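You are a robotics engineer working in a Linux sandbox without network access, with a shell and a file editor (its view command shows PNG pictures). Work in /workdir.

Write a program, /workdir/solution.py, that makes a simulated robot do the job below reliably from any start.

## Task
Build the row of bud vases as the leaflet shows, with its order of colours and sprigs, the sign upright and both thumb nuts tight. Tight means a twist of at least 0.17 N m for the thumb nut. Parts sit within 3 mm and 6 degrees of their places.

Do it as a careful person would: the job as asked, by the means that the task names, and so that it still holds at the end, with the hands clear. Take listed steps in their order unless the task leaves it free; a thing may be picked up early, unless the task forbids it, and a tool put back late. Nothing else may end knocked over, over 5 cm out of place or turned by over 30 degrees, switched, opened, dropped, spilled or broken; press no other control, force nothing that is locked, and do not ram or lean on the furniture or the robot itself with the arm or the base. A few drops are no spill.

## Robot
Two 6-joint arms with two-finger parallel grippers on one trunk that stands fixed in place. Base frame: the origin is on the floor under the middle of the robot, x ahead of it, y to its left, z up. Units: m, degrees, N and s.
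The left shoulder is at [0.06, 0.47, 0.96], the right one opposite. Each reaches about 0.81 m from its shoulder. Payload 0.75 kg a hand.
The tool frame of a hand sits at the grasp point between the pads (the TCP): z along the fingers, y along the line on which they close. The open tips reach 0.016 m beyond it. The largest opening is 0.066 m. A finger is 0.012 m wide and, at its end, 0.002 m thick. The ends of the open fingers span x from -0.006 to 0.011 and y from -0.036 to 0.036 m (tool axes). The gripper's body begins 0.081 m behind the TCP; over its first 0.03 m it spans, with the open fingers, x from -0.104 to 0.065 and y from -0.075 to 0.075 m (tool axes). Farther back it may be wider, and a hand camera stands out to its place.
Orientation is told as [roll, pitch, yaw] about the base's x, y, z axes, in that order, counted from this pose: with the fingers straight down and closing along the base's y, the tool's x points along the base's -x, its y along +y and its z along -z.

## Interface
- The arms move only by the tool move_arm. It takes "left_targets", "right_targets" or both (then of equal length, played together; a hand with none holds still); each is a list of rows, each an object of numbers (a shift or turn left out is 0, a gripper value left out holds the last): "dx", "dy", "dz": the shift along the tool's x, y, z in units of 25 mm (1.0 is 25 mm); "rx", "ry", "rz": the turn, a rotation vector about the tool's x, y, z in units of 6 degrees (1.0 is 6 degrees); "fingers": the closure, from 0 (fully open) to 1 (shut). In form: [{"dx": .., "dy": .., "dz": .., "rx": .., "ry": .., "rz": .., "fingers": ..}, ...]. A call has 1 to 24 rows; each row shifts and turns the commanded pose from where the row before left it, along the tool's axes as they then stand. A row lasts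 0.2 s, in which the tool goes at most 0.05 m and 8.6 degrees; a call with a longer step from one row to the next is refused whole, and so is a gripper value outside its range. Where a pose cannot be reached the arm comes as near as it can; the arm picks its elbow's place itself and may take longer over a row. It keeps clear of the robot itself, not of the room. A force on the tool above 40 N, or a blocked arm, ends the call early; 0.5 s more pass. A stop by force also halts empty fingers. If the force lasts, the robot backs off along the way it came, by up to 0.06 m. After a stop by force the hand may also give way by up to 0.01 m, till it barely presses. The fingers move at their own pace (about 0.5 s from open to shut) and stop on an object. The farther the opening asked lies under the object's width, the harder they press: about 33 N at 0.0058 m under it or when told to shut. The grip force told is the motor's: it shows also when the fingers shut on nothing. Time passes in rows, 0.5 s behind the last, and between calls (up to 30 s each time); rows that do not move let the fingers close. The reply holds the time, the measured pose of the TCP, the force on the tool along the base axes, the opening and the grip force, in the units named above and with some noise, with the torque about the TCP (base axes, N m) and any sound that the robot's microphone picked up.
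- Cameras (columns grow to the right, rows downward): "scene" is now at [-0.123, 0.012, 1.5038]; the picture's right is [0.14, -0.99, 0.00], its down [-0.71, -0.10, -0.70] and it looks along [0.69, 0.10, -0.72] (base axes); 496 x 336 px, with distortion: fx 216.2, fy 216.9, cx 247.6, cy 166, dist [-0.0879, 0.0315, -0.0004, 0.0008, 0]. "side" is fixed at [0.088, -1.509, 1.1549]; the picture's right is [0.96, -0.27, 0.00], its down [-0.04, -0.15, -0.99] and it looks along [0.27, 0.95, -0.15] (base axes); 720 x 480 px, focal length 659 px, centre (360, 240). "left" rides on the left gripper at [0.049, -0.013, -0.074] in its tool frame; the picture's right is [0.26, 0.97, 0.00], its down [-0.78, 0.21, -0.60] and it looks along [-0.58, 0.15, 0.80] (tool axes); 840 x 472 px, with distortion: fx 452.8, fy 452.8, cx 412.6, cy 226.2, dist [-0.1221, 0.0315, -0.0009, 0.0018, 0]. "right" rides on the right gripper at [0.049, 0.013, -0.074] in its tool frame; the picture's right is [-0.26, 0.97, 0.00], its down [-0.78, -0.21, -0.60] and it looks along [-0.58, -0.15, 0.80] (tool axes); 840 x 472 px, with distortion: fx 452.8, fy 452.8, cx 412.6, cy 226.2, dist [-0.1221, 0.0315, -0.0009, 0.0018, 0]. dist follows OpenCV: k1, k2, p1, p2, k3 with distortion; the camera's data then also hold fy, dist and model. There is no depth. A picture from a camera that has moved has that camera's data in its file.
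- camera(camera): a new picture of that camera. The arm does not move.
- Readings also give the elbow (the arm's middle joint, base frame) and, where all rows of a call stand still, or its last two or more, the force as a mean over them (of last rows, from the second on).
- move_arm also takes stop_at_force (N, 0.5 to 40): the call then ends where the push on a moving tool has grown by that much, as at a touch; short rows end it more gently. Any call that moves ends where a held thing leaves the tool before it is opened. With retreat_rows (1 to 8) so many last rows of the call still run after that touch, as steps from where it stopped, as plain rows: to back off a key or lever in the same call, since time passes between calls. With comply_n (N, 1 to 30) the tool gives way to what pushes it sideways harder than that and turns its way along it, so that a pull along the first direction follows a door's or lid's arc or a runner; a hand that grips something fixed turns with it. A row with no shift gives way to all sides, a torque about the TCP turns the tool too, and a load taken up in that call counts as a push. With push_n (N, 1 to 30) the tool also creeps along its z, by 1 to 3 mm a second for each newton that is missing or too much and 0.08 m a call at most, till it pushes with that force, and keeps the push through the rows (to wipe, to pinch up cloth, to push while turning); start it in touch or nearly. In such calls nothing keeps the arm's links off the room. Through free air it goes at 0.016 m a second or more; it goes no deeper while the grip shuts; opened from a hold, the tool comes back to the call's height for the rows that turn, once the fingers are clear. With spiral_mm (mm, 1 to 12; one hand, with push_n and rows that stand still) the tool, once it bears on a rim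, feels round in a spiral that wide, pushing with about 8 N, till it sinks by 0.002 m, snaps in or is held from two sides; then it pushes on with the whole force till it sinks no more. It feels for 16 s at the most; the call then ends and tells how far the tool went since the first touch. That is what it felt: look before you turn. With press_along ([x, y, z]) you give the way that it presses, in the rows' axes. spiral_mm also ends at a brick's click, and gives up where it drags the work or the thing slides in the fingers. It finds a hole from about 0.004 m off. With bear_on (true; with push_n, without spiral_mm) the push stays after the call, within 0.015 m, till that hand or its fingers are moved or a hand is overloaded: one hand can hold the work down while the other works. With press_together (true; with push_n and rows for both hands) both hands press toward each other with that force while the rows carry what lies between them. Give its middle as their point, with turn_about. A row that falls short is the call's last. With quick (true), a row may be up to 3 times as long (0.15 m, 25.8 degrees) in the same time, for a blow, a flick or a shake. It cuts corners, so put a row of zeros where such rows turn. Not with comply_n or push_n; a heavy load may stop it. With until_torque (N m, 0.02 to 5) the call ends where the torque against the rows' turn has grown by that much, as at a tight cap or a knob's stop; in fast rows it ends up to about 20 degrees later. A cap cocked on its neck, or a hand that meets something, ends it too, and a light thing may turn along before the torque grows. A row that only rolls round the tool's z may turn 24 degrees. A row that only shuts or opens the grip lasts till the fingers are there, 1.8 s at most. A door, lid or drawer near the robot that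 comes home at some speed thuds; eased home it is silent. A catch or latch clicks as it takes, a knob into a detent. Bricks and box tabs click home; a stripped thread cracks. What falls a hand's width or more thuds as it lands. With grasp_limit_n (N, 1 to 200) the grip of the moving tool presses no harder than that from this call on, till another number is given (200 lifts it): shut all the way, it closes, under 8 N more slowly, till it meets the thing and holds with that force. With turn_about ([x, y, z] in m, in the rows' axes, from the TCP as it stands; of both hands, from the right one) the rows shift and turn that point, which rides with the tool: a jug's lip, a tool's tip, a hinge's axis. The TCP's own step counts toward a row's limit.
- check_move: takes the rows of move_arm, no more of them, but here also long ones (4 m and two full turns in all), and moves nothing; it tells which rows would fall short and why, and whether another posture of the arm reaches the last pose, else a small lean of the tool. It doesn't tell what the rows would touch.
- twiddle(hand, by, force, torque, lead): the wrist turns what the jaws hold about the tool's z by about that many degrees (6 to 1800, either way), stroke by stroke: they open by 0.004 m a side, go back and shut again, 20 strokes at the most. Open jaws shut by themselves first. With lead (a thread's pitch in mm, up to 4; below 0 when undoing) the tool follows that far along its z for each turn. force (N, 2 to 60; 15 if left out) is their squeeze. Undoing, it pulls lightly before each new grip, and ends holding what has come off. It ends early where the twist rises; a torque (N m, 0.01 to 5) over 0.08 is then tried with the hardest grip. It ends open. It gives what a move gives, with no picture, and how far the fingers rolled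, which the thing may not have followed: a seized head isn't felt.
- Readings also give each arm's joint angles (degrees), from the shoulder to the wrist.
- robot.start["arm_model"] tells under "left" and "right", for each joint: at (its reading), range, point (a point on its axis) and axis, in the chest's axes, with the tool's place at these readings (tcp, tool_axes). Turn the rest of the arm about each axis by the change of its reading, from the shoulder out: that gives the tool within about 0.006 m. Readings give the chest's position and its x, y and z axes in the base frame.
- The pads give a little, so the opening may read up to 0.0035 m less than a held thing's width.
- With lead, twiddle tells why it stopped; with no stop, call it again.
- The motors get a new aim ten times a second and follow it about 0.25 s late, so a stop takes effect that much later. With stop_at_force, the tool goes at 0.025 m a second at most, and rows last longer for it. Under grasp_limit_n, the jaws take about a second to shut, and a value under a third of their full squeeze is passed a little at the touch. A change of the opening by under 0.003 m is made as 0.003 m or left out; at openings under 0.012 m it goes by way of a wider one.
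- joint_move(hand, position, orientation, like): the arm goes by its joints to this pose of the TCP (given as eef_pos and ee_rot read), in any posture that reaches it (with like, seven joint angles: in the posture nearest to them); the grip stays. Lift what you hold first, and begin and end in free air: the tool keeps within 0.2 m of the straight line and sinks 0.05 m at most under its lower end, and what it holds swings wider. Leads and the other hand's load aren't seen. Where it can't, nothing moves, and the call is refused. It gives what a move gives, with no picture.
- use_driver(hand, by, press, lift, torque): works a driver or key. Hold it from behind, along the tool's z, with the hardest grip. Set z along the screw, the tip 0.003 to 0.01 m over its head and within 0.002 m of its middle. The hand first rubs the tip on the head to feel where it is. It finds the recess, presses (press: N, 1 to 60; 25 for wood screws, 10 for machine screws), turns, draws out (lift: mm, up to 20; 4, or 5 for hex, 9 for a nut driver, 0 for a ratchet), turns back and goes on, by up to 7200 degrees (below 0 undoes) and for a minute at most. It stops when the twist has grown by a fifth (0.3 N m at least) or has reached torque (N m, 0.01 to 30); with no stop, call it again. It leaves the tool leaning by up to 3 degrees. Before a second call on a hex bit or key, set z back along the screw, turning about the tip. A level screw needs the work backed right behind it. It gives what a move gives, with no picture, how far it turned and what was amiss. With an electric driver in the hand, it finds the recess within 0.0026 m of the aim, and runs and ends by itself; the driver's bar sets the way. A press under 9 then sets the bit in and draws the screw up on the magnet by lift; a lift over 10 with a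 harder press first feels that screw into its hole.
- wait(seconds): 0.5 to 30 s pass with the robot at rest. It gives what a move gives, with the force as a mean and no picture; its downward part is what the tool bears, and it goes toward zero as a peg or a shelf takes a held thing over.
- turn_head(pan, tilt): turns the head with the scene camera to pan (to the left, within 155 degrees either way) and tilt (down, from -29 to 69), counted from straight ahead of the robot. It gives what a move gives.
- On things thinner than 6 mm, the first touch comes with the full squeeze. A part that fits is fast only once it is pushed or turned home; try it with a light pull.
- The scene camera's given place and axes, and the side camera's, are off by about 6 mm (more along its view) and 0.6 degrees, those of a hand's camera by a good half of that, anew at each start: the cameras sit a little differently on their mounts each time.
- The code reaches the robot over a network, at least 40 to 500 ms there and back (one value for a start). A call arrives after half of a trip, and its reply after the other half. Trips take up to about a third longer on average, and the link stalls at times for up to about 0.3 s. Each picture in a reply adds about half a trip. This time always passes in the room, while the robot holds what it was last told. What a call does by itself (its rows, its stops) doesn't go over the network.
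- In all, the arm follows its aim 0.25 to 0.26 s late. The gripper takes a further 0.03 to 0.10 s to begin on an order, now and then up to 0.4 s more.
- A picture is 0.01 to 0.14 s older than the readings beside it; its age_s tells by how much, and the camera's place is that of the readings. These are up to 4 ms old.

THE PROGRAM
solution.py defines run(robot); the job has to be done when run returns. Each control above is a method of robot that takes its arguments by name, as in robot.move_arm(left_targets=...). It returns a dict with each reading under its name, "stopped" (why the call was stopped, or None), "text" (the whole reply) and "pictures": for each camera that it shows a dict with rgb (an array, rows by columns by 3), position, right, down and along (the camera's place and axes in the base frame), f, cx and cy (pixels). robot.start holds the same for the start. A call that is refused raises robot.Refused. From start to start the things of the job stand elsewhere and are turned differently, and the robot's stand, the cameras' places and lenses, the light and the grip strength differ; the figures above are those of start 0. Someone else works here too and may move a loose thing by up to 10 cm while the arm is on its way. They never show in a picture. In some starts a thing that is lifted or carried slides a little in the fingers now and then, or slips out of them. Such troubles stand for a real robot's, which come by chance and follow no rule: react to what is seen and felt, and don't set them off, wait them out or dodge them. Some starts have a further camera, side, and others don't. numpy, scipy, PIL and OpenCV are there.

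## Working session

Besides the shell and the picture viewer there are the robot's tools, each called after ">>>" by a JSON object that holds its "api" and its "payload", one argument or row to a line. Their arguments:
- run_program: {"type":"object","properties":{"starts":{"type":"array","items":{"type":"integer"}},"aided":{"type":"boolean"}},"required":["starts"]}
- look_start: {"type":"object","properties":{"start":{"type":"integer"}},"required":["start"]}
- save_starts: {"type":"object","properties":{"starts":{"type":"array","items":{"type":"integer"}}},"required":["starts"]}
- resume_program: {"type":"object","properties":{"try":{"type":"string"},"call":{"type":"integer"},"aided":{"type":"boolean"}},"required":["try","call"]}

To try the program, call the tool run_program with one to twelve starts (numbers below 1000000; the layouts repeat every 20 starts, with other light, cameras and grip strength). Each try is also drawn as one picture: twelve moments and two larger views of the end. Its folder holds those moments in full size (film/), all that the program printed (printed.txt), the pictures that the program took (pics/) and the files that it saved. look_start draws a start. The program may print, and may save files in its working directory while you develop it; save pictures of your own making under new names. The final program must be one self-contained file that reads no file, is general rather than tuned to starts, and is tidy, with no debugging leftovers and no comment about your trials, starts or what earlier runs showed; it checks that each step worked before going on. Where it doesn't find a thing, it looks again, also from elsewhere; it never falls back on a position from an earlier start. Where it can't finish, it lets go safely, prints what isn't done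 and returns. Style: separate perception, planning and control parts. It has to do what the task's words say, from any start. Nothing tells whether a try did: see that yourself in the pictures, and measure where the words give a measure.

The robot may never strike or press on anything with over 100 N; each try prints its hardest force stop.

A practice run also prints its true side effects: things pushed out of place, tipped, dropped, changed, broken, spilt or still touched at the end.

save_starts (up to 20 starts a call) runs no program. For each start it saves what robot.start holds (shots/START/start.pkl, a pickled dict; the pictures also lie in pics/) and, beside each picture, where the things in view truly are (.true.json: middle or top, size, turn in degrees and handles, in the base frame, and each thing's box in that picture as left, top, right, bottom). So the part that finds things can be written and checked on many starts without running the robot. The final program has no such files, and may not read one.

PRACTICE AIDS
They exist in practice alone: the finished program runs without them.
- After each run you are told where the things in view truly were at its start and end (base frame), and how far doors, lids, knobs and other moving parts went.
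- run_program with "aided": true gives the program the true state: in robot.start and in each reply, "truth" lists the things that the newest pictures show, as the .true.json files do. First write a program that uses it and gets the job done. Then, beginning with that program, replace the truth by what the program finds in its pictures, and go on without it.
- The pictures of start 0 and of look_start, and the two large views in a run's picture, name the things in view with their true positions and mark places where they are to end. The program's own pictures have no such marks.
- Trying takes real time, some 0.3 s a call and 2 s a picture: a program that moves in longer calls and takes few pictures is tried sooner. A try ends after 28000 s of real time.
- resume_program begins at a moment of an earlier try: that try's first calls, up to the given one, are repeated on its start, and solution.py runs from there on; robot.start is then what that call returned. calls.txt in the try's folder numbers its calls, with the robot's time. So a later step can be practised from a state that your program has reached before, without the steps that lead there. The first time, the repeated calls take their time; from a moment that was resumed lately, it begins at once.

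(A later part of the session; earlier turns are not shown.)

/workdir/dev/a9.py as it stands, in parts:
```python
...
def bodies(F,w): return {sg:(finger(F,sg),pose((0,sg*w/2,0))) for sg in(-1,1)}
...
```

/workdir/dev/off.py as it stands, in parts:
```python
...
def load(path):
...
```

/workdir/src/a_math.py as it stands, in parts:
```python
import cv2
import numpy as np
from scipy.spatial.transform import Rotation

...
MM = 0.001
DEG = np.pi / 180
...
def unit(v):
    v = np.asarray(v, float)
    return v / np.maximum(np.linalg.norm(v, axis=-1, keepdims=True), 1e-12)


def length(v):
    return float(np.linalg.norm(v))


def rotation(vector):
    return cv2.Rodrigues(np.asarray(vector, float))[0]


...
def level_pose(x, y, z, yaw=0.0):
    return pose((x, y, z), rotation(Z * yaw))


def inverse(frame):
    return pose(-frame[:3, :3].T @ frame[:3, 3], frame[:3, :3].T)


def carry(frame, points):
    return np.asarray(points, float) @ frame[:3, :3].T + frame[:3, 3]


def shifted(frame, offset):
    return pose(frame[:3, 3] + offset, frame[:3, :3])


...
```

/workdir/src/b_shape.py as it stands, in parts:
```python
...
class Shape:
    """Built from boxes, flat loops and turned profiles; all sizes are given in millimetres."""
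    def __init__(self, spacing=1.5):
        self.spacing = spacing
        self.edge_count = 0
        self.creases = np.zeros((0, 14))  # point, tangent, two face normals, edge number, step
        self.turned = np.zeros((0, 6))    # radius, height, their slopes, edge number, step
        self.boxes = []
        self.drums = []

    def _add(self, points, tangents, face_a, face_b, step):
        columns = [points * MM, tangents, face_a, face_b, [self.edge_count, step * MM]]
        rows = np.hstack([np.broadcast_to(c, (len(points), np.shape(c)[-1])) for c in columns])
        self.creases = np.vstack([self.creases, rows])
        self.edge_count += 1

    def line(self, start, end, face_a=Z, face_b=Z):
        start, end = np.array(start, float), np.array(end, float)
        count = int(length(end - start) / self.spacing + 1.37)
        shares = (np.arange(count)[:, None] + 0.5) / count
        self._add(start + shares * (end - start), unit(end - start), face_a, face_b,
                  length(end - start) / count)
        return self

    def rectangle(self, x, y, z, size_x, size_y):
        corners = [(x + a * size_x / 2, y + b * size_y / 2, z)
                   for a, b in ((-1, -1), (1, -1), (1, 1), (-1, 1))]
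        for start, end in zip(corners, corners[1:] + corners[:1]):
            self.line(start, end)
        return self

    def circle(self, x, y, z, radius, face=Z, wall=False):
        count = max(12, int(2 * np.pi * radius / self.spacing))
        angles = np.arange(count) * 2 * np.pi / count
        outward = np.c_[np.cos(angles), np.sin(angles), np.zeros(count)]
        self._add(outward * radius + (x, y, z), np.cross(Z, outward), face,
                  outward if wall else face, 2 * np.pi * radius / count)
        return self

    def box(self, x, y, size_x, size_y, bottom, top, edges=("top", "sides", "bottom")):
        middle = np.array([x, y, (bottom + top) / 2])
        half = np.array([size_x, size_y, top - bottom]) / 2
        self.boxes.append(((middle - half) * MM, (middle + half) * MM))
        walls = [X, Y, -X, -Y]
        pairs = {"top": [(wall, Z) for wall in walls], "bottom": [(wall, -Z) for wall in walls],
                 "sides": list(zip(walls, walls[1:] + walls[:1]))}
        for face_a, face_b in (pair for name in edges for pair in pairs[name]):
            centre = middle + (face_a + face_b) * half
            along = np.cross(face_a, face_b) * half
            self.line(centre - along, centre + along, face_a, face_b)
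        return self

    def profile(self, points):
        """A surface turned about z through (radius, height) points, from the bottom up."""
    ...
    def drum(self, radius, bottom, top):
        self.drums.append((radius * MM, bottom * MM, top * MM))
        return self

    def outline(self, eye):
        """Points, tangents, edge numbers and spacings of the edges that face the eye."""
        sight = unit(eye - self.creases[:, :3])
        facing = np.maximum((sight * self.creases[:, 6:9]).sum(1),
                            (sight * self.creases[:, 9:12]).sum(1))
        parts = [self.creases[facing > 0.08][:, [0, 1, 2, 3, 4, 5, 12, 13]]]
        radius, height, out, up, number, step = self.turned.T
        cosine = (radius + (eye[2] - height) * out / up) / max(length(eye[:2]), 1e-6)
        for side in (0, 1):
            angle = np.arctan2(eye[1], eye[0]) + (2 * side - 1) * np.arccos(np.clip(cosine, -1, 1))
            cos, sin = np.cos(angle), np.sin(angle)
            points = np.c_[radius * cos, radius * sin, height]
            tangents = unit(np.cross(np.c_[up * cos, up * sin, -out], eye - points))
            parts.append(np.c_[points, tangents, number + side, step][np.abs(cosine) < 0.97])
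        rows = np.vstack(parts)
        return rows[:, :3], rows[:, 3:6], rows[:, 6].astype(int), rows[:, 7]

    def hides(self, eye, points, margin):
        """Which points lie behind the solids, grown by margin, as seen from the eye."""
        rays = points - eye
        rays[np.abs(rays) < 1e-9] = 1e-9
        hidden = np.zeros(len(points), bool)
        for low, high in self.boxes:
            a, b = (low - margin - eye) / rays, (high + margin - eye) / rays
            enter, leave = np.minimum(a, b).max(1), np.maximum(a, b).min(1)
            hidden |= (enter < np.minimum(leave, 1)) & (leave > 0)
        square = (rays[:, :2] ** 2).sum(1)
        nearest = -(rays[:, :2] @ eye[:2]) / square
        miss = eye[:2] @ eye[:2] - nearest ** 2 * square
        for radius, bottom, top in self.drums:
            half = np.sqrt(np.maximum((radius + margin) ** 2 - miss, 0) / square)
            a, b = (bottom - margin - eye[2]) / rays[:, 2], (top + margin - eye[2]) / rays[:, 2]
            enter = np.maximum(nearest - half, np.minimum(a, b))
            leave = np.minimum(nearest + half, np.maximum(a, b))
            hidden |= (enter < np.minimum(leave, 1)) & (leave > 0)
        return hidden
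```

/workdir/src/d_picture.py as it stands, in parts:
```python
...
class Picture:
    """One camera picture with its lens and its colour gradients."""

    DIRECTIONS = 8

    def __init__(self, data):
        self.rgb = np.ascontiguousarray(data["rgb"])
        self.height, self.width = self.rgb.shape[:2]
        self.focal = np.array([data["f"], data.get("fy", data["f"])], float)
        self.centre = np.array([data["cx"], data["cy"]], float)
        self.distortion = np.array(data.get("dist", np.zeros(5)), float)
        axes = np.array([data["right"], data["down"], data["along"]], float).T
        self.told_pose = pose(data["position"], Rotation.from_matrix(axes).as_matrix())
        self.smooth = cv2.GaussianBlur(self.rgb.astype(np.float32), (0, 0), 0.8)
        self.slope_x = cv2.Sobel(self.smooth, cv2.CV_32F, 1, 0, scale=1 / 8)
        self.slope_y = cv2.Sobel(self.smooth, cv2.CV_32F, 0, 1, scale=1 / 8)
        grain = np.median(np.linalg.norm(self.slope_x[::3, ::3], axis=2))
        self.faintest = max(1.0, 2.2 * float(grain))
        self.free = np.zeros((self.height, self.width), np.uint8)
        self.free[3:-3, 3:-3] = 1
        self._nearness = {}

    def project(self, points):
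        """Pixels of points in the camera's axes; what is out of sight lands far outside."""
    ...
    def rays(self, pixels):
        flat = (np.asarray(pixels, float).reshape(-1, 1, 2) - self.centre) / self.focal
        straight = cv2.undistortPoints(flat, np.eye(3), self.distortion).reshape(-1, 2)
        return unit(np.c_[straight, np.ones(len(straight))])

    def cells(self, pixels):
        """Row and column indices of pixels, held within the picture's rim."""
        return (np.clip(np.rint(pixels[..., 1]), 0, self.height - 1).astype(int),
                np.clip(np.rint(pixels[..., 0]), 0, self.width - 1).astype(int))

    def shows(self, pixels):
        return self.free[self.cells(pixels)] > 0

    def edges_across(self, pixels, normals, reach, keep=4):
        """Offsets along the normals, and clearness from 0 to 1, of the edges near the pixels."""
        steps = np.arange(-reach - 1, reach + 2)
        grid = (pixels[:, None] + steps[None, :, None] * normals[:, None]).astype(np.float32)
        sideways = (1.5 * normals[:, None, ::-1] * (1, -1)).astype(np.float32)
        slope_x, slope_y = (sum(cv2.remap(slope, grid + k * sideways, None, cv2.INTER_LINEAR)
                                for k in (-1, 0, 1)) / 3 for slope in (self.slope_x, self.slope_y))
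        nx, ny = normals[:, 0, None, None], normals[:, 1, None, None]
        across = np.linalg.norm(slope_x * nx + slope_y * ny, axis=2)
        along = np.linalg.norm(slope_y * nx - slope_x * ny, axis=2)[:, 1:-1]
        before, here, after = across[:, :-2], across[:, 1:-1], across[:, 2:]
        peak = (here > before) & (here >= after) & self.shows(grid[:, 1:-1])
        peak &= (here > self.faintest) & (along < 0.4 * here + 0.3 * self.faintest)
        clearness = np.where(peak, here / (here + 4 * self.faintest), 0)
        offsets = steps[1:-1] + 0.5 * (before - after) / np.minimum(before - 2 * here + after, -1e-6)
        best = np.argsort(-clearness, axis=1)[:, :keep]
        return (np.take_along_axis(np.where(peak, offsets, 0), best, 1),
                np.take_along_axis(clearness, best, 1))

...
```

```bash
cd /workdir/src; python3 - <<'E'
s=open('a_math.py').read()
s=s.replace("import cv2\nimport numpy as np\n","import itertools\nfrom dataclasses import dataclass\n\nimport cv2\nimport numpy as np\nfrom scipy.spatial import ConvexHull\n")
s=s.rstrip('\n')+'''


def twist_map(frame):
    """Takes a small shift and turn in the frame's axes to one about the outer origin."""
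    result = np.zeros((6, 6))
    result[:3, :3] = result[3:, 3:] = frame[:3, :3]
    result[:3, 3:] = np.cross(frame[:3, 3], frame[:3, :3].T).T
    return result


def spread(shift_mm, turn_deg):
    """Six standard deviations; either half is one number or one for each axis."""
    return np.r_[np.ones(3) * shift_mm * MM, np.ones(3) * turn_deg * DEG]


def lattice(*axes):
    return np.stack(np.meshgrid(*axes, indexing="ij"), -1).reshape(-1, len(axes))


def around(reach, step):
    count = int(reach / step + 1e-6)
    return np.arange(-count, count + 1) * step


'''
open('a_math.py','w').write(s)
s=open('b_shape.py').read()
s=s.replace("        self.boxes = []\n        self.drums = []\n","""        self.hulls = []                   # outward planes of each convex solid
        self.drums = []                   # radius, bottom, top
        self.patches = []                 # colour, points that show it
""")
s=s.replace("        self.boxes.append(((middle - half) * MM, (middle + half) * MM))\n","        self.hull(middle + lattice((-1, 1), (-1, 1), (-1, 1)) * half)\n")
s=s.replace("    def outline(self, eye):","""    def hull(self, corners):
        planes = ConvexHull(np.array(corners) * MM).equations
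        self.hulls.append(np.unique(planes.round(6), axis=0))
        return self

    def patch(self, colour, xs, ys, zs):
        self.patches.append((colour, lattice(xs, ys, zs) * MM))
        return self

    def outline(self, eye):""")
a=s.index("        for low, high in self.boxes:");b=s.index("        square = ")
s=s[:a]+"""        for planes in self.hulls:
            rate = rays @ planes[:, :3].T + 1e-12
            crossing = (margin - planes[:, :3] @ eye - planes[:, 3]) / rate
            enter = np.where(rate < 0, crossing, -np.inf).max(1)
            leave = np.where(rate > 0, crossing, np.inf).min(1)
            hidden |= (enter < np.minimum(leave, 1)) & (leave > 0)
"""+s[b:]
s=s.rstrip('\n')+'''

    def gaps(self, points):
        """About how far each point lies outside the solids; below zero inside."""
        gaps = [(points @ planes[:, :3].T + planes[:, 3]).max(1) for planes in self.hulls]
        radial, height = np.hypot(points[:, 0], points[:, 1]), points[:, 2]
        gaps += [np.maximum(radial - radius, np.maximum(bottom - height, height - top))
                 for radius, bottom, top in self.drums]
        return np.min(gaps, axis=0)


'''
open('b_shape.py','w').write(s)
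E
cat > c_kinematics.py <<'E'
# =====================================================================================
# The robot's build
# =====================================================================================

SIDES = {"left": 1, "right": -1}
SHOULDER = np.array([0.06, 0.47, 0.96])
FULL_OPENING = 0.066
HAND_CAMERA_PLACE = np.array([0.049, -0.013, -0.074])
HAND_CAMERA_DOWN = np.array([-0.7757, 0.2054, -0.5968])
HAND_CAMERA_ALONG = np.array([-0.5770, 0.1528, 0.8023])


def hand_camera_mount(side):
    mirror = (1, SIDES[side], 1)
    along = unit(HAND_CAMERA_ALONG * mirror)
    right = unit(np.cross(HAND_CAMERA_DOWN * mirror, along))
    return pose(HAND_CAMERA_PLACE * mirror, np.c_[right, np.cross(along, right), along])


def finger_sections(sign):
    """Corners of a finger's tip, root, knuckle and heel in mm, y counted from its pad."""
    sections = [[(-1.1, 0, 16), (9, 0, 16), (9, 1.6, 16), (-1.1, 1.6, 16)],
                [(-19.2, 4.9, -36), (18.8, 5.6, -36), (18.8, 26, -36), (-19.2, 23, -36)],
                [(-24, 5, -42), (26, 5, -42), (26, 29, -42), (-24, 29, -42)],
                [(-24, 5, -80), (26, 5, -80), (26, 29, -80), (-24, 29, -80)]]
    return np.array(sections) * (1, sign, 1)


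def finger_shape(sign):
    tip, root, knuckle, heel = finger_sections(sign)
    faces = unit(np.cross(root - tip, np.roll(root, -1, axis=0) - tip)) * sign
    shape = Shape(0.7).hull([*tip, *root]).hull([*root, *knuckle, *heel])
    for k in range(4):
        shape.line(tip[k], tip[k] + 0.85 * (root[k] - tip[k]), faces[k], faces[k - 1])
    return shape.line(tip[0], tip[1], faces[0], Z)


class Chain:
    """An arm from its shoulder: waist, shoulder, elbow, forearm roll, wrist pitch, wrist roll."""

    AXES = (Z, Y, Y, Z, Y, Z)
    LINKS = np.array([(0, 0, 0), (0.05955, 0, 0.3), (0, 0, 0.2), (0, 0, 0.1),
                      (0, 0, 0.1048), (0, 0, 0.095)])
    WEIGHTS = ((1, 0.5, 9.8), (2, 1.0, 7.8), (5, 0.0, 8.8))  # link, share of its length, newtons

    def __init__(self, angles):
        self.angles = np.array(angles, float)
        turn, self.axes, self.joints = np.eye(3), np.zeros((6, 3)), np.zeros((7, 3))
        for k, (axis, link) in enumerate(zip(self.AXES, self.LINKS)):
            self.axes[k] = turn @ axis
            turn = turn @ rotation(axis * angles[k])
            self.joints[k + 1] = self.joints[k] + turn @ link
        self.tool = pose(self.joints[6], turn)

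    def jacobian(self, point):
        return np.c_[np.cross(self.axes, point - self.joints[:6]), self.axes].T

    def loads(self):
        """The torque of the arm's own weight on each joint."""
        torques = np.zeros(6)
        for link, share, weight in self.WEIGHTS:
            place = self.joints[link] * (1 - share) + self.joints[link + 1] * share
            torques[:link + 1] -= weight * self.jacobian(place)[2, :link + 1]
        return torques

    @classmethod
    def solve(cls, tool):
        """Joint angles for a tool pose; out of reach, those of the stretched arm."""
        upper, fore, hand = (length(cls.LINKS[part].sum(0)) for part in np.s_[:2, 2:4, 4:])
        crook = np.arctan2(cls.LINKS[1, 0], cls.LINKS[1, 2])
        wrist = tool[:3, 3] - hand * tool[:3, 2]
        waist = np.arctan2(wrist[1], wrist[0])
        bend = np.arccos(np.clip((wrist @ wrist - upper ** 2 - fore ** 2) / (2 * upper * fore), -1, 1))
        lean = (np.arctan2(length(wrist[:2]), wrist[2])
                - np.arctan2(fore * np.sin(bend), upper + fore * np.cos(bend)))
        rest = (rotation(Z * waist) @ rotation(Y * (lean + bend))).T @ tool[:3, :3]
        return np.array([waist, lean - crook, bend + crook, np.arctan2(rest[1, 2], rest[0, 2]),
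                         np.arccos(np.clip(rest[2, 2], -1, 1)), np.arctan2(rest[2, 1], -rest[2, 0])])


E
cat > d_kit.py <<'E'
# =====================================================================================
# The kit: sizes of its parts and of the tray it comes on, and the leaflet's order
# =====================================================================================

VASE_COLOURS = ("red", "orange", "white", "green", "blue", "purple")  # from the left
SPRIG_SEATS = {"money plant": (0, 2, 4), "flower": (1, 3, 5)}

# In millimetres. The base's x points away from its sign slot, its y to the left.
BASE_HEIGHT, ROW_X, SLOT_X = 24, 12, -31
SEAT_YS = (135, 81, 27, -27, -81, -135)
SOCKET_YS = (177, -177)
SEAT_DEPTH, SOCKET_DEPTH, SLOT_DEPTH = 10, 20, 10
POST_SHOULDER, POST_HEIGHT, VASE_HEIGHT, RAIL_HEIGHT, SIGN_HEIGHT = 82.5, 100, 94, 10, 34

# Log ratios red/green and blue/green, and log brightness against the tray's wood.
COLOURS = {
    "pine": (0.14, -0.26, 0.0), "walnut": (0.23, -0.2, -0.55), "brass": (0.23, -0.65, -0.35),
    "red": (0.64, -0.12, -0.64), "orange": (0.55, -0.47, -0.54), "white": (0.07, -0.1, -0.11),
    "green": (-0.35, -0.61, -0.59), "blue": (-0.37, 0.36, -0.53), "purple": (0.27, 0.32, -0.6),
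    "yellow": (0.11, -1.3, -0.22), "leaf": (-0.24, -0.7, -0.85), "cream": (0.09, -0.19, 0.0),
}


def tray_shape():
    shape = Shape(3).box(0, 0, 339, 859, -5, 0, ("top",))
    return shape.patch("pine", (-150, 145), np.linspace(-400, 400, 9), (0,))


def rack_shapes():
    """The racks on the tray, each with its place in the tray's axes."""
    rests = Shape()
    for y in (-108, 108):
        rests.box(0, y, 70, 11.8, 0, 14, ("top",))
    return {"post rack": (Shape().box(0, 0, 44, 130, 0, 16, ("top", "bottom")), (-45, -305)),
            "sprig rack": (Shape().box(0, 0, 110, 170, 0, 40), (80, -315)),
            "sign rack": (Shape().box(0, 0, 26.4, 104.5, 0, 8, ("top", "bottom")), (-127, 317.5)),
            "rail rack": (rests, (50, 0))}


def base_shape():
    shape = Shape().box(0, 0, 90, 400, 0, BASE_HEIGHT).rectangle(SLOT_X, 0, BASE_HEIGHT, 6.8, 71.6)
    for y in SEAT_YS:
        shape.circle(ROW_X, y, BASE_HEIGHT, 20.75)
    for y in SOCKET_YS:
        shape.rectangle(ROW_X, y, BASE_HEIGHT, 18.7, 18.7)
    return shape.patch("walnut", (-36, 36), np.linspace(-190, 190, 9), (BASE_HEIGHT,))


def rail_shape():
    shape = Shape().box(0, 0, 38, 390, 0, RAIL_HEIGHT)
    for radius, ys in ((11, SEAT_YS), (3.9, SOCKET_YS)):
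        for y in ys:
            shape.circle(0, y, RAIL_HEIGHT, radius)
    return shape.patch("walnut", (-12, 12), (-188, -108, -54, 0, 54, 108, 188), (RAIL_HEIGHT,))


def post_shape():
    shape = Shape(1).box(0, 0, 17.6, 17.6, 0, POST_SHOULDER)
    shape.profile([(2.9, POST_SHOULDER), (2.9, POST_HEIGHT - 2)])
    shape.drum(2, POST_SHOULDER, POST_HEIGHT)
    return shape.patch("walnut", (-3, 3), (-3, 3), (35, 50, 65, 77))


def vase_shape(colour):
    shape = Shape(1)
    shape.profile([(19.85, 4), (19.85, 54), (19.2, 57), (18.2, 60), (15.5, 63), (8.8, 68.5)])
    shape.profile([(8.8, 68.5), (8.65, 87)]).profile([(9.1, 89), (9.1, 92.5)])
    shape.drum(8.3, 60, VASE_HEIGHT).drum(19, 0, 4)
    shape.circle(0, 0, VASE_HEIGHT, 6.4).circle(0, 0, 1, 19.55, -Z, wall=True)
    return shape.patch(colour, (-9, 9), (-9, 9), (14, 32, 50)).patch(colour, (0,), (0,), (66, 76, 86))


def sign_shape():
    shape = Shape(1).box(0, 0, 4.2, 69.6, 0, SIGN_HEIGHT)
    return shape.patch("cream", (0,), (-31, -15, 0, 15, 31), (SIGN_HEIGHT - 2,))


def nut_shape():
    shape = Shape(0.8).profile([(11.9, 1), (11.9, 10)]).drum(11, 0, 15).drum(5, 15, 17)
    shape.circle(0, 0, 0.5, 11.9, -Z, wall=True).circle(0, 0, 15, 11.3)
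    return shape.patch("brass", (-4, 4), (-4, 4), (6, 10))


def sprig_shape(kind):
    stem, top, colour = {"flower": (140, 148, "yellow"), "money plant": (124, 172, "leaf")}[kind]
    shape = Shape(1).profile([(2, 1), (2, stem)]).drum(19, stem, top)
    shape.patch("leaf", (0,), (0,), np.linspace(50, stem - 10, 8))
    return shape.patch(colour, (-8, 8), (-8, 8), ((stem + top) / 2,))


E
git mv 2>/dev/null; mv d_picture.py f_picture.py
cat > e_world.py <<'E'
# =====================================================================================
# World model: the poses of the robot's and the kit's parts, with one joint covariance
# =====================================================================================

class Body:
    """A rigid thing with an uncertain pose, given in the axes of the body that carries it."""

    def __init__(self, world, name, shape=None, parent=None, local=None, doubt=np.zeros(6)):
        self.world, self.name, self.shape, self.parent = world, name, shape, parent
        self.located = local is not None
        self.local = np.eye(4) if local is None else local
        self.slots = world.allocate(doubt)
        world.bodies.append(self)

    @property
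    def pose(self):
        return self.local if self.parent is None else self.parent.pose @ self.local

    @property
    def position(self):
        return self.pose[:3, 3]

    def at(self, x, y, z):
        """The pose of a point given in millimetres in this body's axes."""
        return self.pose @ pose(np.array([x, y, z]) * MM)

    def rides_on(self, other):
        return self is other or (self.parent is not None and self.parent.rides_on(other))

    def twists(self):
        """How this body moves with each number of the world's state."""
        result = np.zeros((6, len(self.world.covariance)))
        result[:, self.slots] = twist_map(self.pose)
        return result if self.parent is None else result + self.parent.twists()

    def state(self):
        return self.parent, self.local, self.located

    def restore(self, state):
        self.parent, self.local, self.located = state

    def correct(self, change):
        step = change[self.slots]
        self.local = self.local @ pose(step[:3], rotation(step[3:]))


class Hand(Body):
    """The true tool frame: the joint readings, corrected for zero offsets and flex under load."""

    OFFSET_DOUBT = np.array([1.5, 0.8, 0.8, 3.0, 3.0, 3.0]) * DEG
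    FLEX_DOUBT = np.array([0, 0.1, 0.1, 0.2, 0.2, 0]) * DEG
    SLOP = spread(0.25, 0.06)

    def __init__(self, world, side):
        self.side = side
        self.shoulder = SHOULDER * (1, SIDES[side], 1)
        stand = Body(world, f"{side} stand", local=pose(self.shoulder), doubt=spread(6, (0.5, 0.5, 0)))
        super().__init__(world, f"{side} hand", None, stand, np.eye(4), self.SLOP)
        self.error_slots = world.allocate(np.r_[self.OFFSET_DOUBT, self.FLEX_DOUBT])
        self.errors = np.zeros(12)
        self.readings, self.loads, self.opening = np.zeros(6), np.zeros(6), FULL_OPENING
        self.chain = Chain(self.readings)
        self.camera = Body(world, side, None, self, hand_camera_mount(side), spread(3, 0.3))
        self.fingers = {sign: Body(world, f"{side} finger", finger_shape(sign), self, np.eye(4))
                        for sign in (1, -1)}

    @property
    def pose(self):
        return self.parent.pose @ self.chain.tool @ self.local

    def read(self, told_pose, opening):
        self.readings = Chain.solve(shifted(told_pose, -self.shoulder))
        self.loads, self.opening = Chain(self.readings).loads(), opening
        self._bend()
        self.world.put(self, self.parent, np.eye(4), self.SLOP)
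        for sign, finger in self.fingers.items():
            self.world.put(finger, self, pose(Y * sign * opening / 2), spread((0.1, 0.25, 0.1), 0.1))

    def angles_for(self, tool):
        """The true joint angles that put the tool at a pose."""
        return Chain.solve(inverse(self.parent.pose) @ tool)

    def tool_at(self, angles):
        return self.parent.pose @ Chain(angles).tool

    def misreading(self, loads):
        return self.errors[:6] + self.errors[6:] * loads

    def twists(self):
        result = super().twists()
        joints = twist_map(self.parent.pose) @ self.chain.jacobian(np.zeros(3))
        result[:, self.error_slots] = np.c_[joints, joints * self.loads]
        return result

    def state(self):
        return super().state(), self.errors

    def restore(self, state):
        super().restore(state[0])
        self.errors = state[1]
        self._bend()

    def correct(self, change):
        super().correct(change)
        self.errors = self.errors + change[self.error_slots]
        self._bend()

    def _bend(self):
        self.chain = Chain(self.readings + self.misreading(self.loads))


class World:
    def __init__(self):
        self.bodies, self.covariance = [], np.zeros((0, 0))
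        self.hands = {side: Hand(self, side) for side in SIDES}
        self.head = Body(self, "head", local=np.eye(4))
        self.scene_camera = Body(self, "scene", None, self.head, np.eye(4), spread((4, 4, 8), 0.5))
        self.tray = Body(self, "tray", tray_shape())
        self.racks = {name: Body(self, name, shape, self.tray, level_pose(x * MM, y * MM, 0),
                                 spread((0.7, 0.7, 0.2), (0, 0, 0.2)))
                      for name, (shape, (x, y)) in rack_shapes().items()}
        self.base = Body(self, "base", base_shape())
        self.rail = Body(self, "rail", rail_shape())
        self.sign = Body(self, "sign", sign_shape())
        self.posts = [Body(self, "post", post_shape()) for _ in SOCKET_YS]
        self.nuts = [Body(self, "nut", nut_shape()) for _ in SOCKET_YS]
        self.vases = [Body(self, f"{colour} vase", vase_shape(colour)) for colour in VASE_COLOURS]
        self.sprigs = [Body(self, kind, sprig_shape(kind))
                       for kind, seats in SPRIG_SEATS.items() for _ in seats]
        self.parts = [self.base, self.rail, self.sign, *self.posts, *self.nuts, *self.vases,
                      *self.sprigs]

    def things(self):
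        """All located bodies other than the robot's."""
        kit = [self.tray, *self.racks.values(), *self.parts] if self.tray.located else []
        return [body for body in kit if body.located]

    def allocate(self, doubt):
        first = len(self.covariance)
        self.covariance = np.pad(self.covariance, (0, len(doubt)))
        self.covariance[first:, first:] = np.diag(doubt ** 2)
        return slice(first, first + len(doubt))

    def put(self, body, parent, local, doubt, about=None):
        """Gives a body a new carrier and pose, and forgets what was known of the old one."""
        body.parent, body.local, body.located = parent, local, True
        self.covariance[body.slots] = self.covariance[:, body.slots] = 0
        self.unsettle(body, doubt, about)

    def unsettle(self, body, doubt, about=None):
        """Adds doubt to a body's pose, given in its own axes or in those of the frame about."""
        spans = twist_map(np.eye(4) if about is None else inverse(body.pose) @ about) * doubt
        self.covariance[body.slots, body.slots] += spans @ spans.T

    def doubt(self, body, reference, point):
        """Standard deviations of a point of a body, and of its turn, against a reference body."""
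        twists = twist_map(pose(-point)) @ (body.twists() - reference.twists())
        return np.sqrt(np.maximum(np.diag(twists @ self.covariance @ twists.T), 0))

    def state(self):
        return [body.state() for body in self.bodies], self.covariance.copy()

    def restore(self, state, change=None):
        self.covariance = state[1].copy()
        for body, saved in zip(self.bodies, state[0]):
            body.restore(saved)
            if change is not None:
                body.correct(change)


E
```

```text
(no output)
```

```bash
cd /workdir/src; python3 - <<'E'
s=open('f_picture.py').read()
s=s.replace("        self._nearness = {}\n","""        self.tones = np.log(self.smooth + 12)
        self.pine_tone = self.USUAL_PINE_TONE
        self._nearness = {}
""")
s=s.replace("    DIRECTIONS = 8\n","    DIRECTIONS = 8\n    USUAL_PINE_TONE = np.array([5.13, 4.99, 4.73])\n")
s=s.replace("    def edges_across(","""    def likeness(self, pixels, colour):
        \"\"\"From 0 to 1: how well the pixels show a colour, with the tray's wood as the standard.\"\"\"
        tones = self.tones[self.cells(pixels)] - self.pine_tone
        tint, brightness = np.array(COLOURS[colour][:2]), COLOURS[colour][2]
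        miss = tones[..., ::2] - tones[..., 1:2] + COLOURS["pine"][:2] - tint
        paler = miss @ unit(tint) / (0.06 + 0.35 * length(tint))
        other_hue = miss @ (unit(tint)[::-1] * (1, -1)) / (0.06 + 0.12 * length(tint))
        lighter = (tones.mean(-1) - brightness) / 0.35
        return np.exp(-0.25 * (paler ** 2 + other_hue ** 2 + lighter ** 2))

    def edges_across(""")
s=s.rstrip('\n')+'\n\n\n'
open('f_picture.py','w').write(s)
E
cat > g_view.py <<'E'
# =====================================================================================
# Perception: fitting the world model to a picture, and searching a picture for a part
# =====================================================================================

@dataclass
class EdgeSamples:
    points: np.ndarray
    pixels: np.ndarray
    normals: np.ndarray
    owners: np.ndarray
    edges: np.ndarray


@dataclass
class Evidence:
    """How much of a body's outline is in sight, and how well the picture agrees with it."""
    samples: int = 0
    edges: float = 0.0
    colour: float = 0.0

    @property
    def confirms(self):
        return self.samples >= 12 and self.edges > 0.4 and self.colour > 0.3

    @property
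    def refutes(self):
        return self.samples >= 40 and self.edges < 0.25 and self.colour < 0.3


class View:
    """A picture together with the camera's place in the world model, while that stands still."""

    def __init__(self, world, camera, picture):
        self.world, self.camera, self.picture = world, camera, picture
        self.evidence = {}

    def pixels(self, points):
        return self.picture.project(carry(inverse(self.camera.pose), points))

    def hidden(self, points, bodies, margin):
        eye, hidden = self.camera.position, np.zeros(len(points), bool)
        for body in bodies:
            into = inverse(body.pose)
            hidden |= body.shape.hides(carry(into, eye), carry(into, points), margin)
        return hidden

    def mask(self, bodies, margin=1.2 * MM, cell=4):
        """Takes what these bodies cover out of the picture's free area."""
        picture = self.picture
        rows, columns = np.arange(0, picture.height, cell), np.arange(0, picture.width, cell)
        far = carry(self.camera.pose, picture.rays(lattice(rows, columns)[:, ::-1] + cell / 2))
        covered = self.hidden(far, bodies, margin).reshape(len(rows), len(columns))
        picture.free[covered.repeat(cell, 0).repeat(cell, 1)[:picture.height, :picture.width]] = 0

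    def balance_colours(self):
        tray = self.world.tray
        points = carry(tray.pose, lattice(around(0.16, 0.01), around(0.42, 0.01), (0,)))
        points = points[self.picture.shows(self.pixels(points))]
        points = points[~self.hidden(points, self.world.things()[1:], 6 * MM)]
        if len(points) >= 20:
            self.picture.pine_tone = np.median(
                self.picture.tones[self.picture.cells(self.pixels(points))], axis=0)

    def fit_all(self):
        """Fits the well-known bodies together, which fixes the camera, then each of the others."""
        things = self.world.things()
        vague = [body for body in things
                 if body is not self.world.tray and self.world.own_doubt(body) > 2 * MM]
        self.fit([body for body in things if not any(map(body.rides_on, vague))])
        self.balance_colours()
        for body in vague:
            self.fit([other for other in things
                      if other is body or (other.rides_on(body) and other not in vague)])
        for body, evidence in self.evidence.items():
            evidence.colour = self._colour_of(body)

    def fit(self, bodies):
        """Corrects the world model by the edges of those of the bodies that the picture bears out."""
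        prior = self.world.state()
        tries = [self._refine(bodies, prior, start, (7, 3, 1)) for start in self._starts(bodies)]
        change, covariance, evidence = max(tries, key=lambda outcome: sum(
            found.samples * (found.edges - 0.2) for found in outcome[2].values()))
        borne_out = [body for body in bodies
                     if evidence[body].samples >= 12 and evidence[body].edges > 0.35]
        if any(evidence[body].samples for body in bodies if body not in borne_out):
            change, covariance, _ = self._refine(borne_out, prior, change, (1,))
        self.world.restore((prior[0], covariance), change)
        for body in bodies:
            evidence[body].colour = self._colour_of(body)
        self.evidence.update(evidence)

    def search(self, body, parent, attitudes, places, doubt, candidates=4):
        """Looks for a body at every attitude and place, given in the axes of its carrier."""
        before, best = self.world.state(), None
        frame = np.eye(4) if parent is None else parent.pose
        for found in self._likely_poses(body, frame, attitudes, places, candidates):
            about = pose(carry(found, body.shape.middle), frame[:3, :3])
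            self.world.put(body, parent, inverse(frame) @ found, doubt, about)
            self.fit([other for other in self.world.things() if other.rides_on(body)])
            evidence = self.evidence[body]
            merit = evidence.edges + 0.5 * evidence.colour
            if evidence.confirms and evidence.samples >= 25 and (best is None or merit > best[0]):
                best = merit, self.world.state(), dict(self.evidence)
            self.world.restore(before)
        if best is None:
            self.evidence[body] = Evidence()
            return False
        self.world.restore(best[1])
        self.evidence = best[2]
        return True

    def _colour_of(self, body):
        others = [other for other in self.world.things() if not other.rides_on(body)]
        values = []
        for colour, points in body.shape.patches:
            points = carry(body.pose, points)
            points = points[self.picture.shows(self.pixels(points))]
            if len(points):
                points = points[~self.hidden(points, others, -MM)]
                values.extend(self.picture.likeness(self.pixels(points), colour))
        return float(np.mean(values)) if len(values) >= 2 else 0.5

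    def _edge_pixels(self, points, tangents):
        """Pixels and normals of edge points, and the pixels that a metre of edge takes up."""
        pixels = self.pixels(points)
        steps = (self.pixels(points + tangents * 1e-4) - pixels) * 1e4
        return pixels, unit(steps[..., ::-1] * (1, -1)), np.linalg.norm(steps, axis=-1)

    def _sample(self, bodies, gap):
        """Points on the bodies' visible edges, about gap pixels apart."""
        eye, rows = self.camera.position, [np.zeros((0, 9))]
        for owner, body in enumerate(bodies):
            frame = body.pose
            points, tangents, edges, spacing = body.shape.outline(carry(inverse(frame), eye))
            points = carry(frame, points)
            pixels, normals, scale = self._edge_pixels(points, tangents @ frame[:3, :3].T)
            marks = np.floor(np.cumsum(np.minimum(scale * spacing / gap, 1)))
            keep = (np.diff(marks, prepend=-1) > 0) & self.picture.shows(pixels)
            rows.append(np.c_[points, pixels, normals, edges * 0 + owner, edges + 100 * owner][keep])
        rows = np.vstack(rows)
        if len(rows):
            rows = rows[~self.hidden(rows[:, :3], {*self.world.things(), *bodies}, -0.6 * MM)]
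        return EdgeSamples(rows[:, :3], rows[:, 3:5], rows[:, 5:7], *rows[:, 7:].T.astype(int))

    def _rates(self, bodies, samples):
        """Pixels that each sample moves across its edge: for each state number, and for a metre."""
        slopes = np.stack([((self.pixels(samples.points + axis * 1e-5) - samples.pixels)
                            * samples.normals).sum(1) * 1e5 for axis in (X, Y, Z)], axis=1)
        by_twist = np.c_[slopes, np.cross(samples.points, slopes)]
        rates, camera = np.zeros((len(slopes), len(self.world.covariance))), self.camera.twists()
        for owner in np.unique(samples.owners):
            own = samples.owners == owner
            rates[own] = by_twist[own] @ (bodies[owner].twists() - camera)
        return rates, np.linalg.norm(slopes, axis=1)

    def _starts(self, bodies, count=5):
        """Promising changes of state, from a sweep along the three most doubtful ways."""
        covariance, samples = self.world.covariance, self._sample(bodies, 10)
        unchanged = np.zeros(len(covariance))
        if len(samples.points) < 5:
            return [unchanged]
        rates = self._rates(bodies, samples)[0]
        values, vectors = np.linalg.eigh(rates @ covariance @ rates.T)
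        values, vectors = np.maximum(values[-3:], 1e-12), vectors[:, -3:]
        sizes = np.sqrt(values / len(rates))
        if sizes[-1] < 3:
            return [unchanged]
        ways = covariance @ rates.T @ vectors / np.sqrt(values)
        twists = np.array([(body.twists() - self.camera.twists()) @ ways for body in bodies])
        twists = twists[samples.owners].transpose(2, 0, 1)
        shifts = twists[..., :3] + np.cross(twists[..., 3:], samples.points)
        steps = np.maximum(3 / sizes, 0.2)
        grid = lattice(*(around(3, step) for step in steps))
        scores = []
        for part in np.array_split(grid, len(grid) // 500 + 1):
            pixels = self.pixels(samples.points + np.tensordot(part, shifts, 1))
            nearness = self.picture.nearness(pixels, samples.normals, 3 if sizes[-1] < 15 else 5)
            scores.extend(np.where(self.picture.shows(pixels), nearness, 0.2).mean(1))
        scores, starts = np.array(scores) - 0.004 * (grid ** 2).sum(1), []
        while len(starts) < count and scores.max() > 0:
            best = grid[scores.argmax()]
            starts.append(ways @ best)
            scores[np.linalg.norm((grid - best) / steps, axis=1) < 2.1] = 0
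        return starts or [unchanged]

    def _refine(self, bodies, prior, change, widths):
        """An iterated Kalman update; each round matches edges within fewer pixels."""
        covariance = prior[1]
        for width in widths:
            self.world.restore(prior, change)
            samples = self._sample(bodies, 4)
            if len(samples.points) < 8:
                return 0 * change, covariance, {body: Evidence() for body in bodies}
            rates, scale = self._rates(bodies, samples)
            used = np.flatnonzero(np.abs(rates).max(0) * np.sqrt(np.abs(np.diag(covariance))) > 1e-6)
            rates, own = rates[:, used], covariance[np.ix_(used, used)]
            blur = np.hypot(0.7, 0.3 * MM * scale)
            slack = np.minimum(width, 1.5 * np.sqrt(np.abs((rates @ own * rates).sum(1))))
            reach = int(2.5 * np.hypot(blur, slack).max()) + 1
            offsets, clearness = self.picture.edges_across(samples.pixels, samples.normals, reach)
            offsets += (rates @ change[used])[:, None]
            shared = 1 + 0.18 * np.bincount(samples.edges)[samples.edges]  # one edge, one error
            for share in (1, 0.8, 0.6, 0.45):
                sigma = np.hypot(blur, share * slack)
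                misses = (offsets - (rates @ change[used])[:, None]) / sigma[:, None]
                matches = clearness * np.exp(-0.5 * misses ** 2)
                matches /= matches.sum(1, keepdims=True) + 0.1
                weighted = rates.T / (sigma ** 2 * shared)
                information = weighted * matches.sum(1) @ rates
                gain = np.linalg.solve(np.eye(len(used)) + own @ information, covariance[used]).T
                change = gain @ (weighted @ (matches * offsets).sum(1))
        covariance = covariance - gain @ information @ covariance[used]
        counts = np.bincount(samples.owners, minlength=len(bodies))
        totals = np.bincount(samples.owners, matches.sum(1), len(bodies))
        evidence = {body: Evidence(int(count), total / max(count, 1))
                    for body, count, total in zip(bodies, counts, totals)}
        return change, (covariance + covariance.T) / 2, evidence

    def _likely_poses(self, body, frame, attitudes, places, count):
        """Poses ranked first by colour, then by edges, that do not cut into another body."""
        picture, places = self.picture, places @ frame[:3, :3].T
        attitudes = [frame @ attitude for attitude in attitudes]
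        colour = np.zeros((len(attitudes), len(places)))
        for k, attitude in enumerate(attitudes):
            values = []
            for name, points in body.shape.patches:
                pixels = self.pixels(places[:, None] + carry(attitude, points))
                values.append(np.where(picture.shows(pixels), picture.likeness(pixels, name), 0.25))
            colour[k] = np.hstack(values).mean(1)
        scores, tiles = np.zeros_like(colour), np.rint(places / 0.05) @ (1, 100, 0)
        for k, attitude in enumerate(attitudes):
            alike = colour[k] > max(0.3, 0.6 * colour.max())
            for tile in np.unique(tiles[alike]):
                chosen = alike & (tiles == tile)
                eye = carry(inverse(attitude), self.camera.position - places[chosen].mean(0))
                points, tangents = body.shape.outline(eye)[:2]
                stride = len(points) // 80 + 1
                pixels, normals, _ = self._edge_pixels(
                    places[chosen, None] + carry(attitude, points[::stride]),
                    tangents[::stride] @ attitude[:3, :3].T)
                nearness = np.where(picture.shows(pixels), picture.nearness(pixels, normals, 3), 0.3)
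                scores[k, chosen] = nearness.mean(1) + 0.5 * colour[k, chosen]
        others = [other for other in self.world.things() if not other.rides_on(body)]
        probes, poses = np.vstack([points for _, points in body.shape.patches]), []
        for _ in range(10 * count):
            if len(poses) == count or scores.max() == 0:
                break
            k, place = np.unravel_index(scores.argmax(), scores.shape)
            found = shifted(attitudes[k], places[place])
            scores[max(k - 1, 0):k + 2, np.linalg.norm(places - places[place], axis=1) < 8 * MM] = 0
            if all((other.shape.gaps(carry(inverse(other.pose) @ found, probes)) < -MM).mean() < 0.2
                   for other in others):
                poses.append(found)
        return poses


E
python3 - <<'E'
s=open('e_world.py').read()
s=s.replace("    def state(self):\n        return [body.state()","""    def own_doubt(self, body):
        \"\"\"How far a body's points may lie from where its carrier is thought to have them.\"\"\"
        variances = np.diag(self.covariance)[body.slots]
        return float(np.sqrt(variances[:3].max() + variances[3:].max() * body.shape.size ** 2))

    def state(self):
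        return [body.state()""")
open('e_world.py','w').write(s)
s=open('b_shape.py').read()
s=s.replace("    def _add(self","""    @property
    def middle(self):
        return (self.corners.min(0) + self.corners.max(0)) / 2

    @property
    def size(self):
        \"\"\"The radius of a ball about the middle that holds all of it.\"\"\"
        return length(np.ptp(self.corners, axis=0)) / 2

    def _add(self""")
s=s.replace("        self.patches = []  ","        self.corners = np.zeros((0, 3))\n        self.patches = []  ")
s=s.replace("        self.drums.append((radius * MM, bottom * MM, top * MM))\n","""        self.drums.append((radius * MM, bottom * MM, top * MM))
        angles, heights = lattice(np.arange(8) * np.pi / 4, (bottom, top)).T
        rims = np.c_[radius * np.cos(angles), radius * np.sin(angles), heights]
        self.corners = np.vstack([self.corners, rims * MM])
""")
s=s.replace("""        planes = ConvexHull(np.array(corners) * MM).equations
        self.hulls.append(np.unique(planes.round(6), axis=0))
""","""        corners = np.array(corners) * MM
        self.hulls.append(np.unique(ConvexHull(corners).equations.round(6), axis=0))
        self.corners = np.vstack([self.corners, corners])
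""")
open('b_shape.py','w').write(s)
E
cd ../dev; cat > S.py <<'E'
"""loads the src parts into this namespace, with drawing helpers"""
import glob,pickle,sys,os,time,json
for f in sorted(glob.glob('/workdir/src/*.py')): exec(compile(open(f).read(),f,'exec'))
np.set_printoptions(suppress=True,linewidth=220,precision=2)
def overlay(view,sc=1,flip=True,bodies=None):
    im=((view.picture.rgb[...,::-1]/255.)**.75*255).astype(np.uint8)
    e=cv2.morphologyEx(view.picture.free,cv2.MORPH_GRADIENT,np.ones((2,2)));im[e>0]=(160,100,0)
    im=cv2.resize(im,None,fx=sc,fy=sc,interpolation=cv2.INTER_CUBIC if sc>1 else cv2.INTER_AREA)
    B=bodies or view.world.things();s=view._sample(B,5/sc)
    for u,o in zip(s.pixels,s.owners):
        ev=view.evidence.get(B[o],Evidence())
        cv2.circle(im,tuple(np.rint(((u+.5)*sc-.5)*8).astype(int)),7,(0,255,0) if ev.confirms else (0,0,255),-1,cv2.LINE_AA,3)
    return np.ascontiguousarray(im[::-1,::-1]) if flip and view.camera.name!='scene' else im
def evtext(view): return ' '.join(f"{b.name.replace(' vase','').replace(' ','')[:6]}:{e.samples},{e.edges*100:.0f},{e.colour*100:.0f}" for b,e in view.evidence.items() if e.samples)
E
cat > t1.py <<'E'
from S import *
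from plot import grid
def truth(s):
    T={}
    for f in glob.glob(f'/workdir/shots/{s}/pics/*.true.json'):
        for t in json.load(open(f))['things']: T[(t['name'],*t['centre'])]=t
    return list(T.values())
def find_tray(w,data):
    pic=Picture(data);w.head.local=pic.told_pose;v=View(w,w.scene_camera,pic)
    ok=v.search(w.tray,None,[level_pose(0,0,0,a) for a in around(12*DEG,3*DEG)],lattice(np.arange(.35,.75,.012),around(.2,.012),(.72,.75,.78)),spread((10,10,15),(0,0,2)))
    v.balance_colours()
    return v,ok
if __name__=='__main__':
  ims=[]
  for s in map(int,sys.argv[1:]):
    st=pickle.load(open(f'/workdir/shots/{s}/start.pkl','rb'));w=World();t=time.time()
    v,ok=find_tray(w,st['pictures']['scene']);t1=time.time()
    P=lattice(around(.2,.008),around(.2,.008),(0,))
    o2=v.search(w.base,w.tray,[level_pose(0,0,0,a) for a in around(30*DEG,3*DEG)],P,spread((6,6,.1),(0,0,2)))
    o3=v.search(w.rail,w.tray,[level_pose(0,0,.014,a) for a in around(30*DEG,3*DEG)],P,spread((6,6,.1),(0,0,2)))
    b=[x for x in truth(s) if 'base' in x['name']][0]
    print(s,ok,o2,o3,'%.1f %.1f'%(t1-t,time.time()-t1),(w.tray.position-b['centre'])*1e3,w.base.local[:2,3]*1e3,w.rail.local[:2,3]*1e3,evtext(v),v.picture.pine_tone)
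    ims.append(overlay(v,2)[200:480,280:840])
  grid(ims[:9],3)
E
python3 t1.py $(seq 0 19)
```

```text
0 True True True 0.5 1.1 [ 75.42   8.79 -11.34] [-77.96  -1.36] [-54.6   -2.46] tray:115,73,90 postra:29,58,50 sprigr:46,54,50 signra:22,69,50 railra:14,14,50 base:138,82,79 rail:73,57,84 [5.01 4.85 4.64]
1 True True True 0.8 1.1 [91.77 -7.19 -5.15] [-78.75   2.96] [-54.75   2.45] tray:117,72,77 postra:30,54,50 sprigr:46,57,50 signra:22,68,50 railra:14,20,50 base:142,83,77 rail:75,56,78 [4.79 4.59 4.35]
2 True True True 1.0 1.1 [ 84.5    7.82 -23.73] [-78.8   -0.34] [-57.05  -7.36] tray:141,76,80 postra:34,55,50 sprigr:53,57,50 signra:28,68,50 railra:17,15,50 base:172,81,82 rail:91,49,80 [5.07 4.84 4.61]
3 True True True 0.8 1.2 [90.01 -8.18 -3.89] [-79.97   1.37] [-54.51  -2.15] tray:137,77,73 postra:34,57,50 sprigr:54,51,50 signra:27,69,50 railra:16,14,50 base:166,79,86 rail:87,53,85 [5.23 5.09 4.92]
4 True True True 0.8 1.0 [ 72.42   7.83 -15.08] [-77.77  -1.03] [-64.31   0.08] tray:122,72,79 postra:32,56,50 sprigr:50,59,50 signra:23,72,50 railra:15,12,50 base:148,81,79 rail:78,46,86 [5.07 4.88 4.68]
5 True True True 0.9 1.3 [ 96.21  -0.23 -19.55] [-78.75  -1.26] [-55.2   -6.78] tray:117,71,83 postra:28,57,50 sprigr:43,53,50 signra:24,66,50 railra:14,12,50 base:141,80,84 rail:73,58,85 [5.12 4.94 4.7 ]
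6 True True True 0.9 1.2 [73.04 -0.72 -9.91] [-79.12  -0.96] [-54.89  -6.16] tray:148,74,74 postra:35,56,50 sprigr:56,54,50 signra:30,76,50 railra:18,28,50 base:179,85,86 rail:94,50,83 [4.85 4.6  4.33]
7 True True True 0.8 1.3 [72.79 -3.95  3.36] [-77.86  -1.17] [48.52  0.  ] tray:134,73,92 postra:34,60,50 sprigr:54,50,50 signra:25,67,50 railra:16,20,50 base:162,80,84 rail:105,58,80 [5.01 4.89 4.68]
8 True True True 0.9 1.1 [ 75.83   1.88 -16.29] [-78.97   0.61] [-53.57  -4.05] tray:147,75,72 postra:39,57,50 sprigr:60,55,50 signra:27,74,50 railra:18,8,50 base:179,80,77 rail:94,49,81 [4.85 4.62 4.38]
9 True True True 0.8 1.1 [82.06  4.11  6.88] [-79.69  -1.04] [-55.26  -2.36] tray:121,70,79 postra:29,47,50 sprigr:46,43,50 signra:25,64,50 railra:14,9,50 base:147,77,78 rail:77,56,80 [5.19 5.04 4.84]
10 True True True 0.4 0.9 [ 87.92 -13.03 -17.04] [-78.81   2.47] [-55.77   1.18] tray:114,69,81 postra:27,50,50 sprigr:42,53,50 signra:23,67,50 railra:14,8,50 base:138,79,78 rail:72,53,85 [4.94 4.76 4.56]
11 True True True 0.7 1.0 [ 83.85  -7.29 -14.82] [-79.2   -0.35] [-55.25   4.75] tray:149,75,83 postra:36,56,50 sprigr:56,57,50 signra:30,66,50 railra:18,20,50 base:179,83,85 rail:94,53,84 [5.04 4.85 4.63]
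12 True True True 0.8 0.9 [69.95 -9.62 -7.47] [-78.62   0.12] [-72.34  -3.36] tray:147,73,73 postra:37,51,50 sprigr:58,50,50 signra:28,72,50 railra:18,11,50 base:177,83,79 rail:95,47,85 [5.04 4.8  4.54]
13 True True True 0.3 1.1 [91.68  6.85 -9.28] [-79.41  -0.84] [-56.6  -3.5] tray:110,73,86 postra:26,56,50 sprigr:40,54,50 signra:23,58,50 railra:13,22,50 base:133,80,81 rail:70,59,83 [4.95 4.79 4.6 ]
14 True True True 0.6 1.0 [ 78.52  -5.17 -10.75] [-79.39  -1.57] [-54.82  -1.22] tray:140,74,93 postra:36,64,50 sprigr:57,58,50 signra:26,70,50 railra:17,23,50 base:169,81,84 rail:90,49,90 [4.96 4.78 4.58]
15 True True True 0.6 1.0 [72.38 -1.82 -9.89] [-77.74  -0.09] [-53.1   -2.85] tray:117,71,86 postra:30,55,50 sprigr:47,51,50 signra:22,64,50 railra:14,19,50 base:142,79,82 rail:75,53,85 [4.87 4.71 4.5 ]
16 True True True 0.7 1.0 [ 83.1   14.18 -12.32] [-78.51  -2.61] [50.16 -0.02] tray:135,74,86 postra:34,59,50 sprigr:54,54,50 signra:26,64,50 railra:16,24,50 base:165,81,84 rail:106,62,74 [4.98 4.77 4.51]
17 True True True 0.7 1.0 [72.82 22.95 -8.83] [-78.64  -3.92] [-53.79  -8.01] tray:149,73,92 postra:38,56,50 sprigr:59,54,50 signra:28,67,50 railra:18,21,50 base:179,84,83 rail:94,52,80 [4.84 4.65 4.41]
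18 True True True 0.8 1.1 [ 92.41 -14.93 -20.79] [-79.45  -0.2 ] [-76.29   0.47] tray:145,74,89 postra:37,60,50 sprigr:58,62,50 signra:27,69,50 railra:17,14,50 base:175,80,81 rail:94,47,88 [4.97 4.8  4.6 ]
19 True True True 0.6 1.0 [ 93.6    1.56 -10.72] [-78.89   0.22] [-55.81  -1.9 ] tray:114,74,78 postra:28,50,50 sprigr:44,49,50 signra:23,63,50 railra:14,15,50 base:139,78,75 rail:73,60,80 [4.69 4.54 4.38]
```

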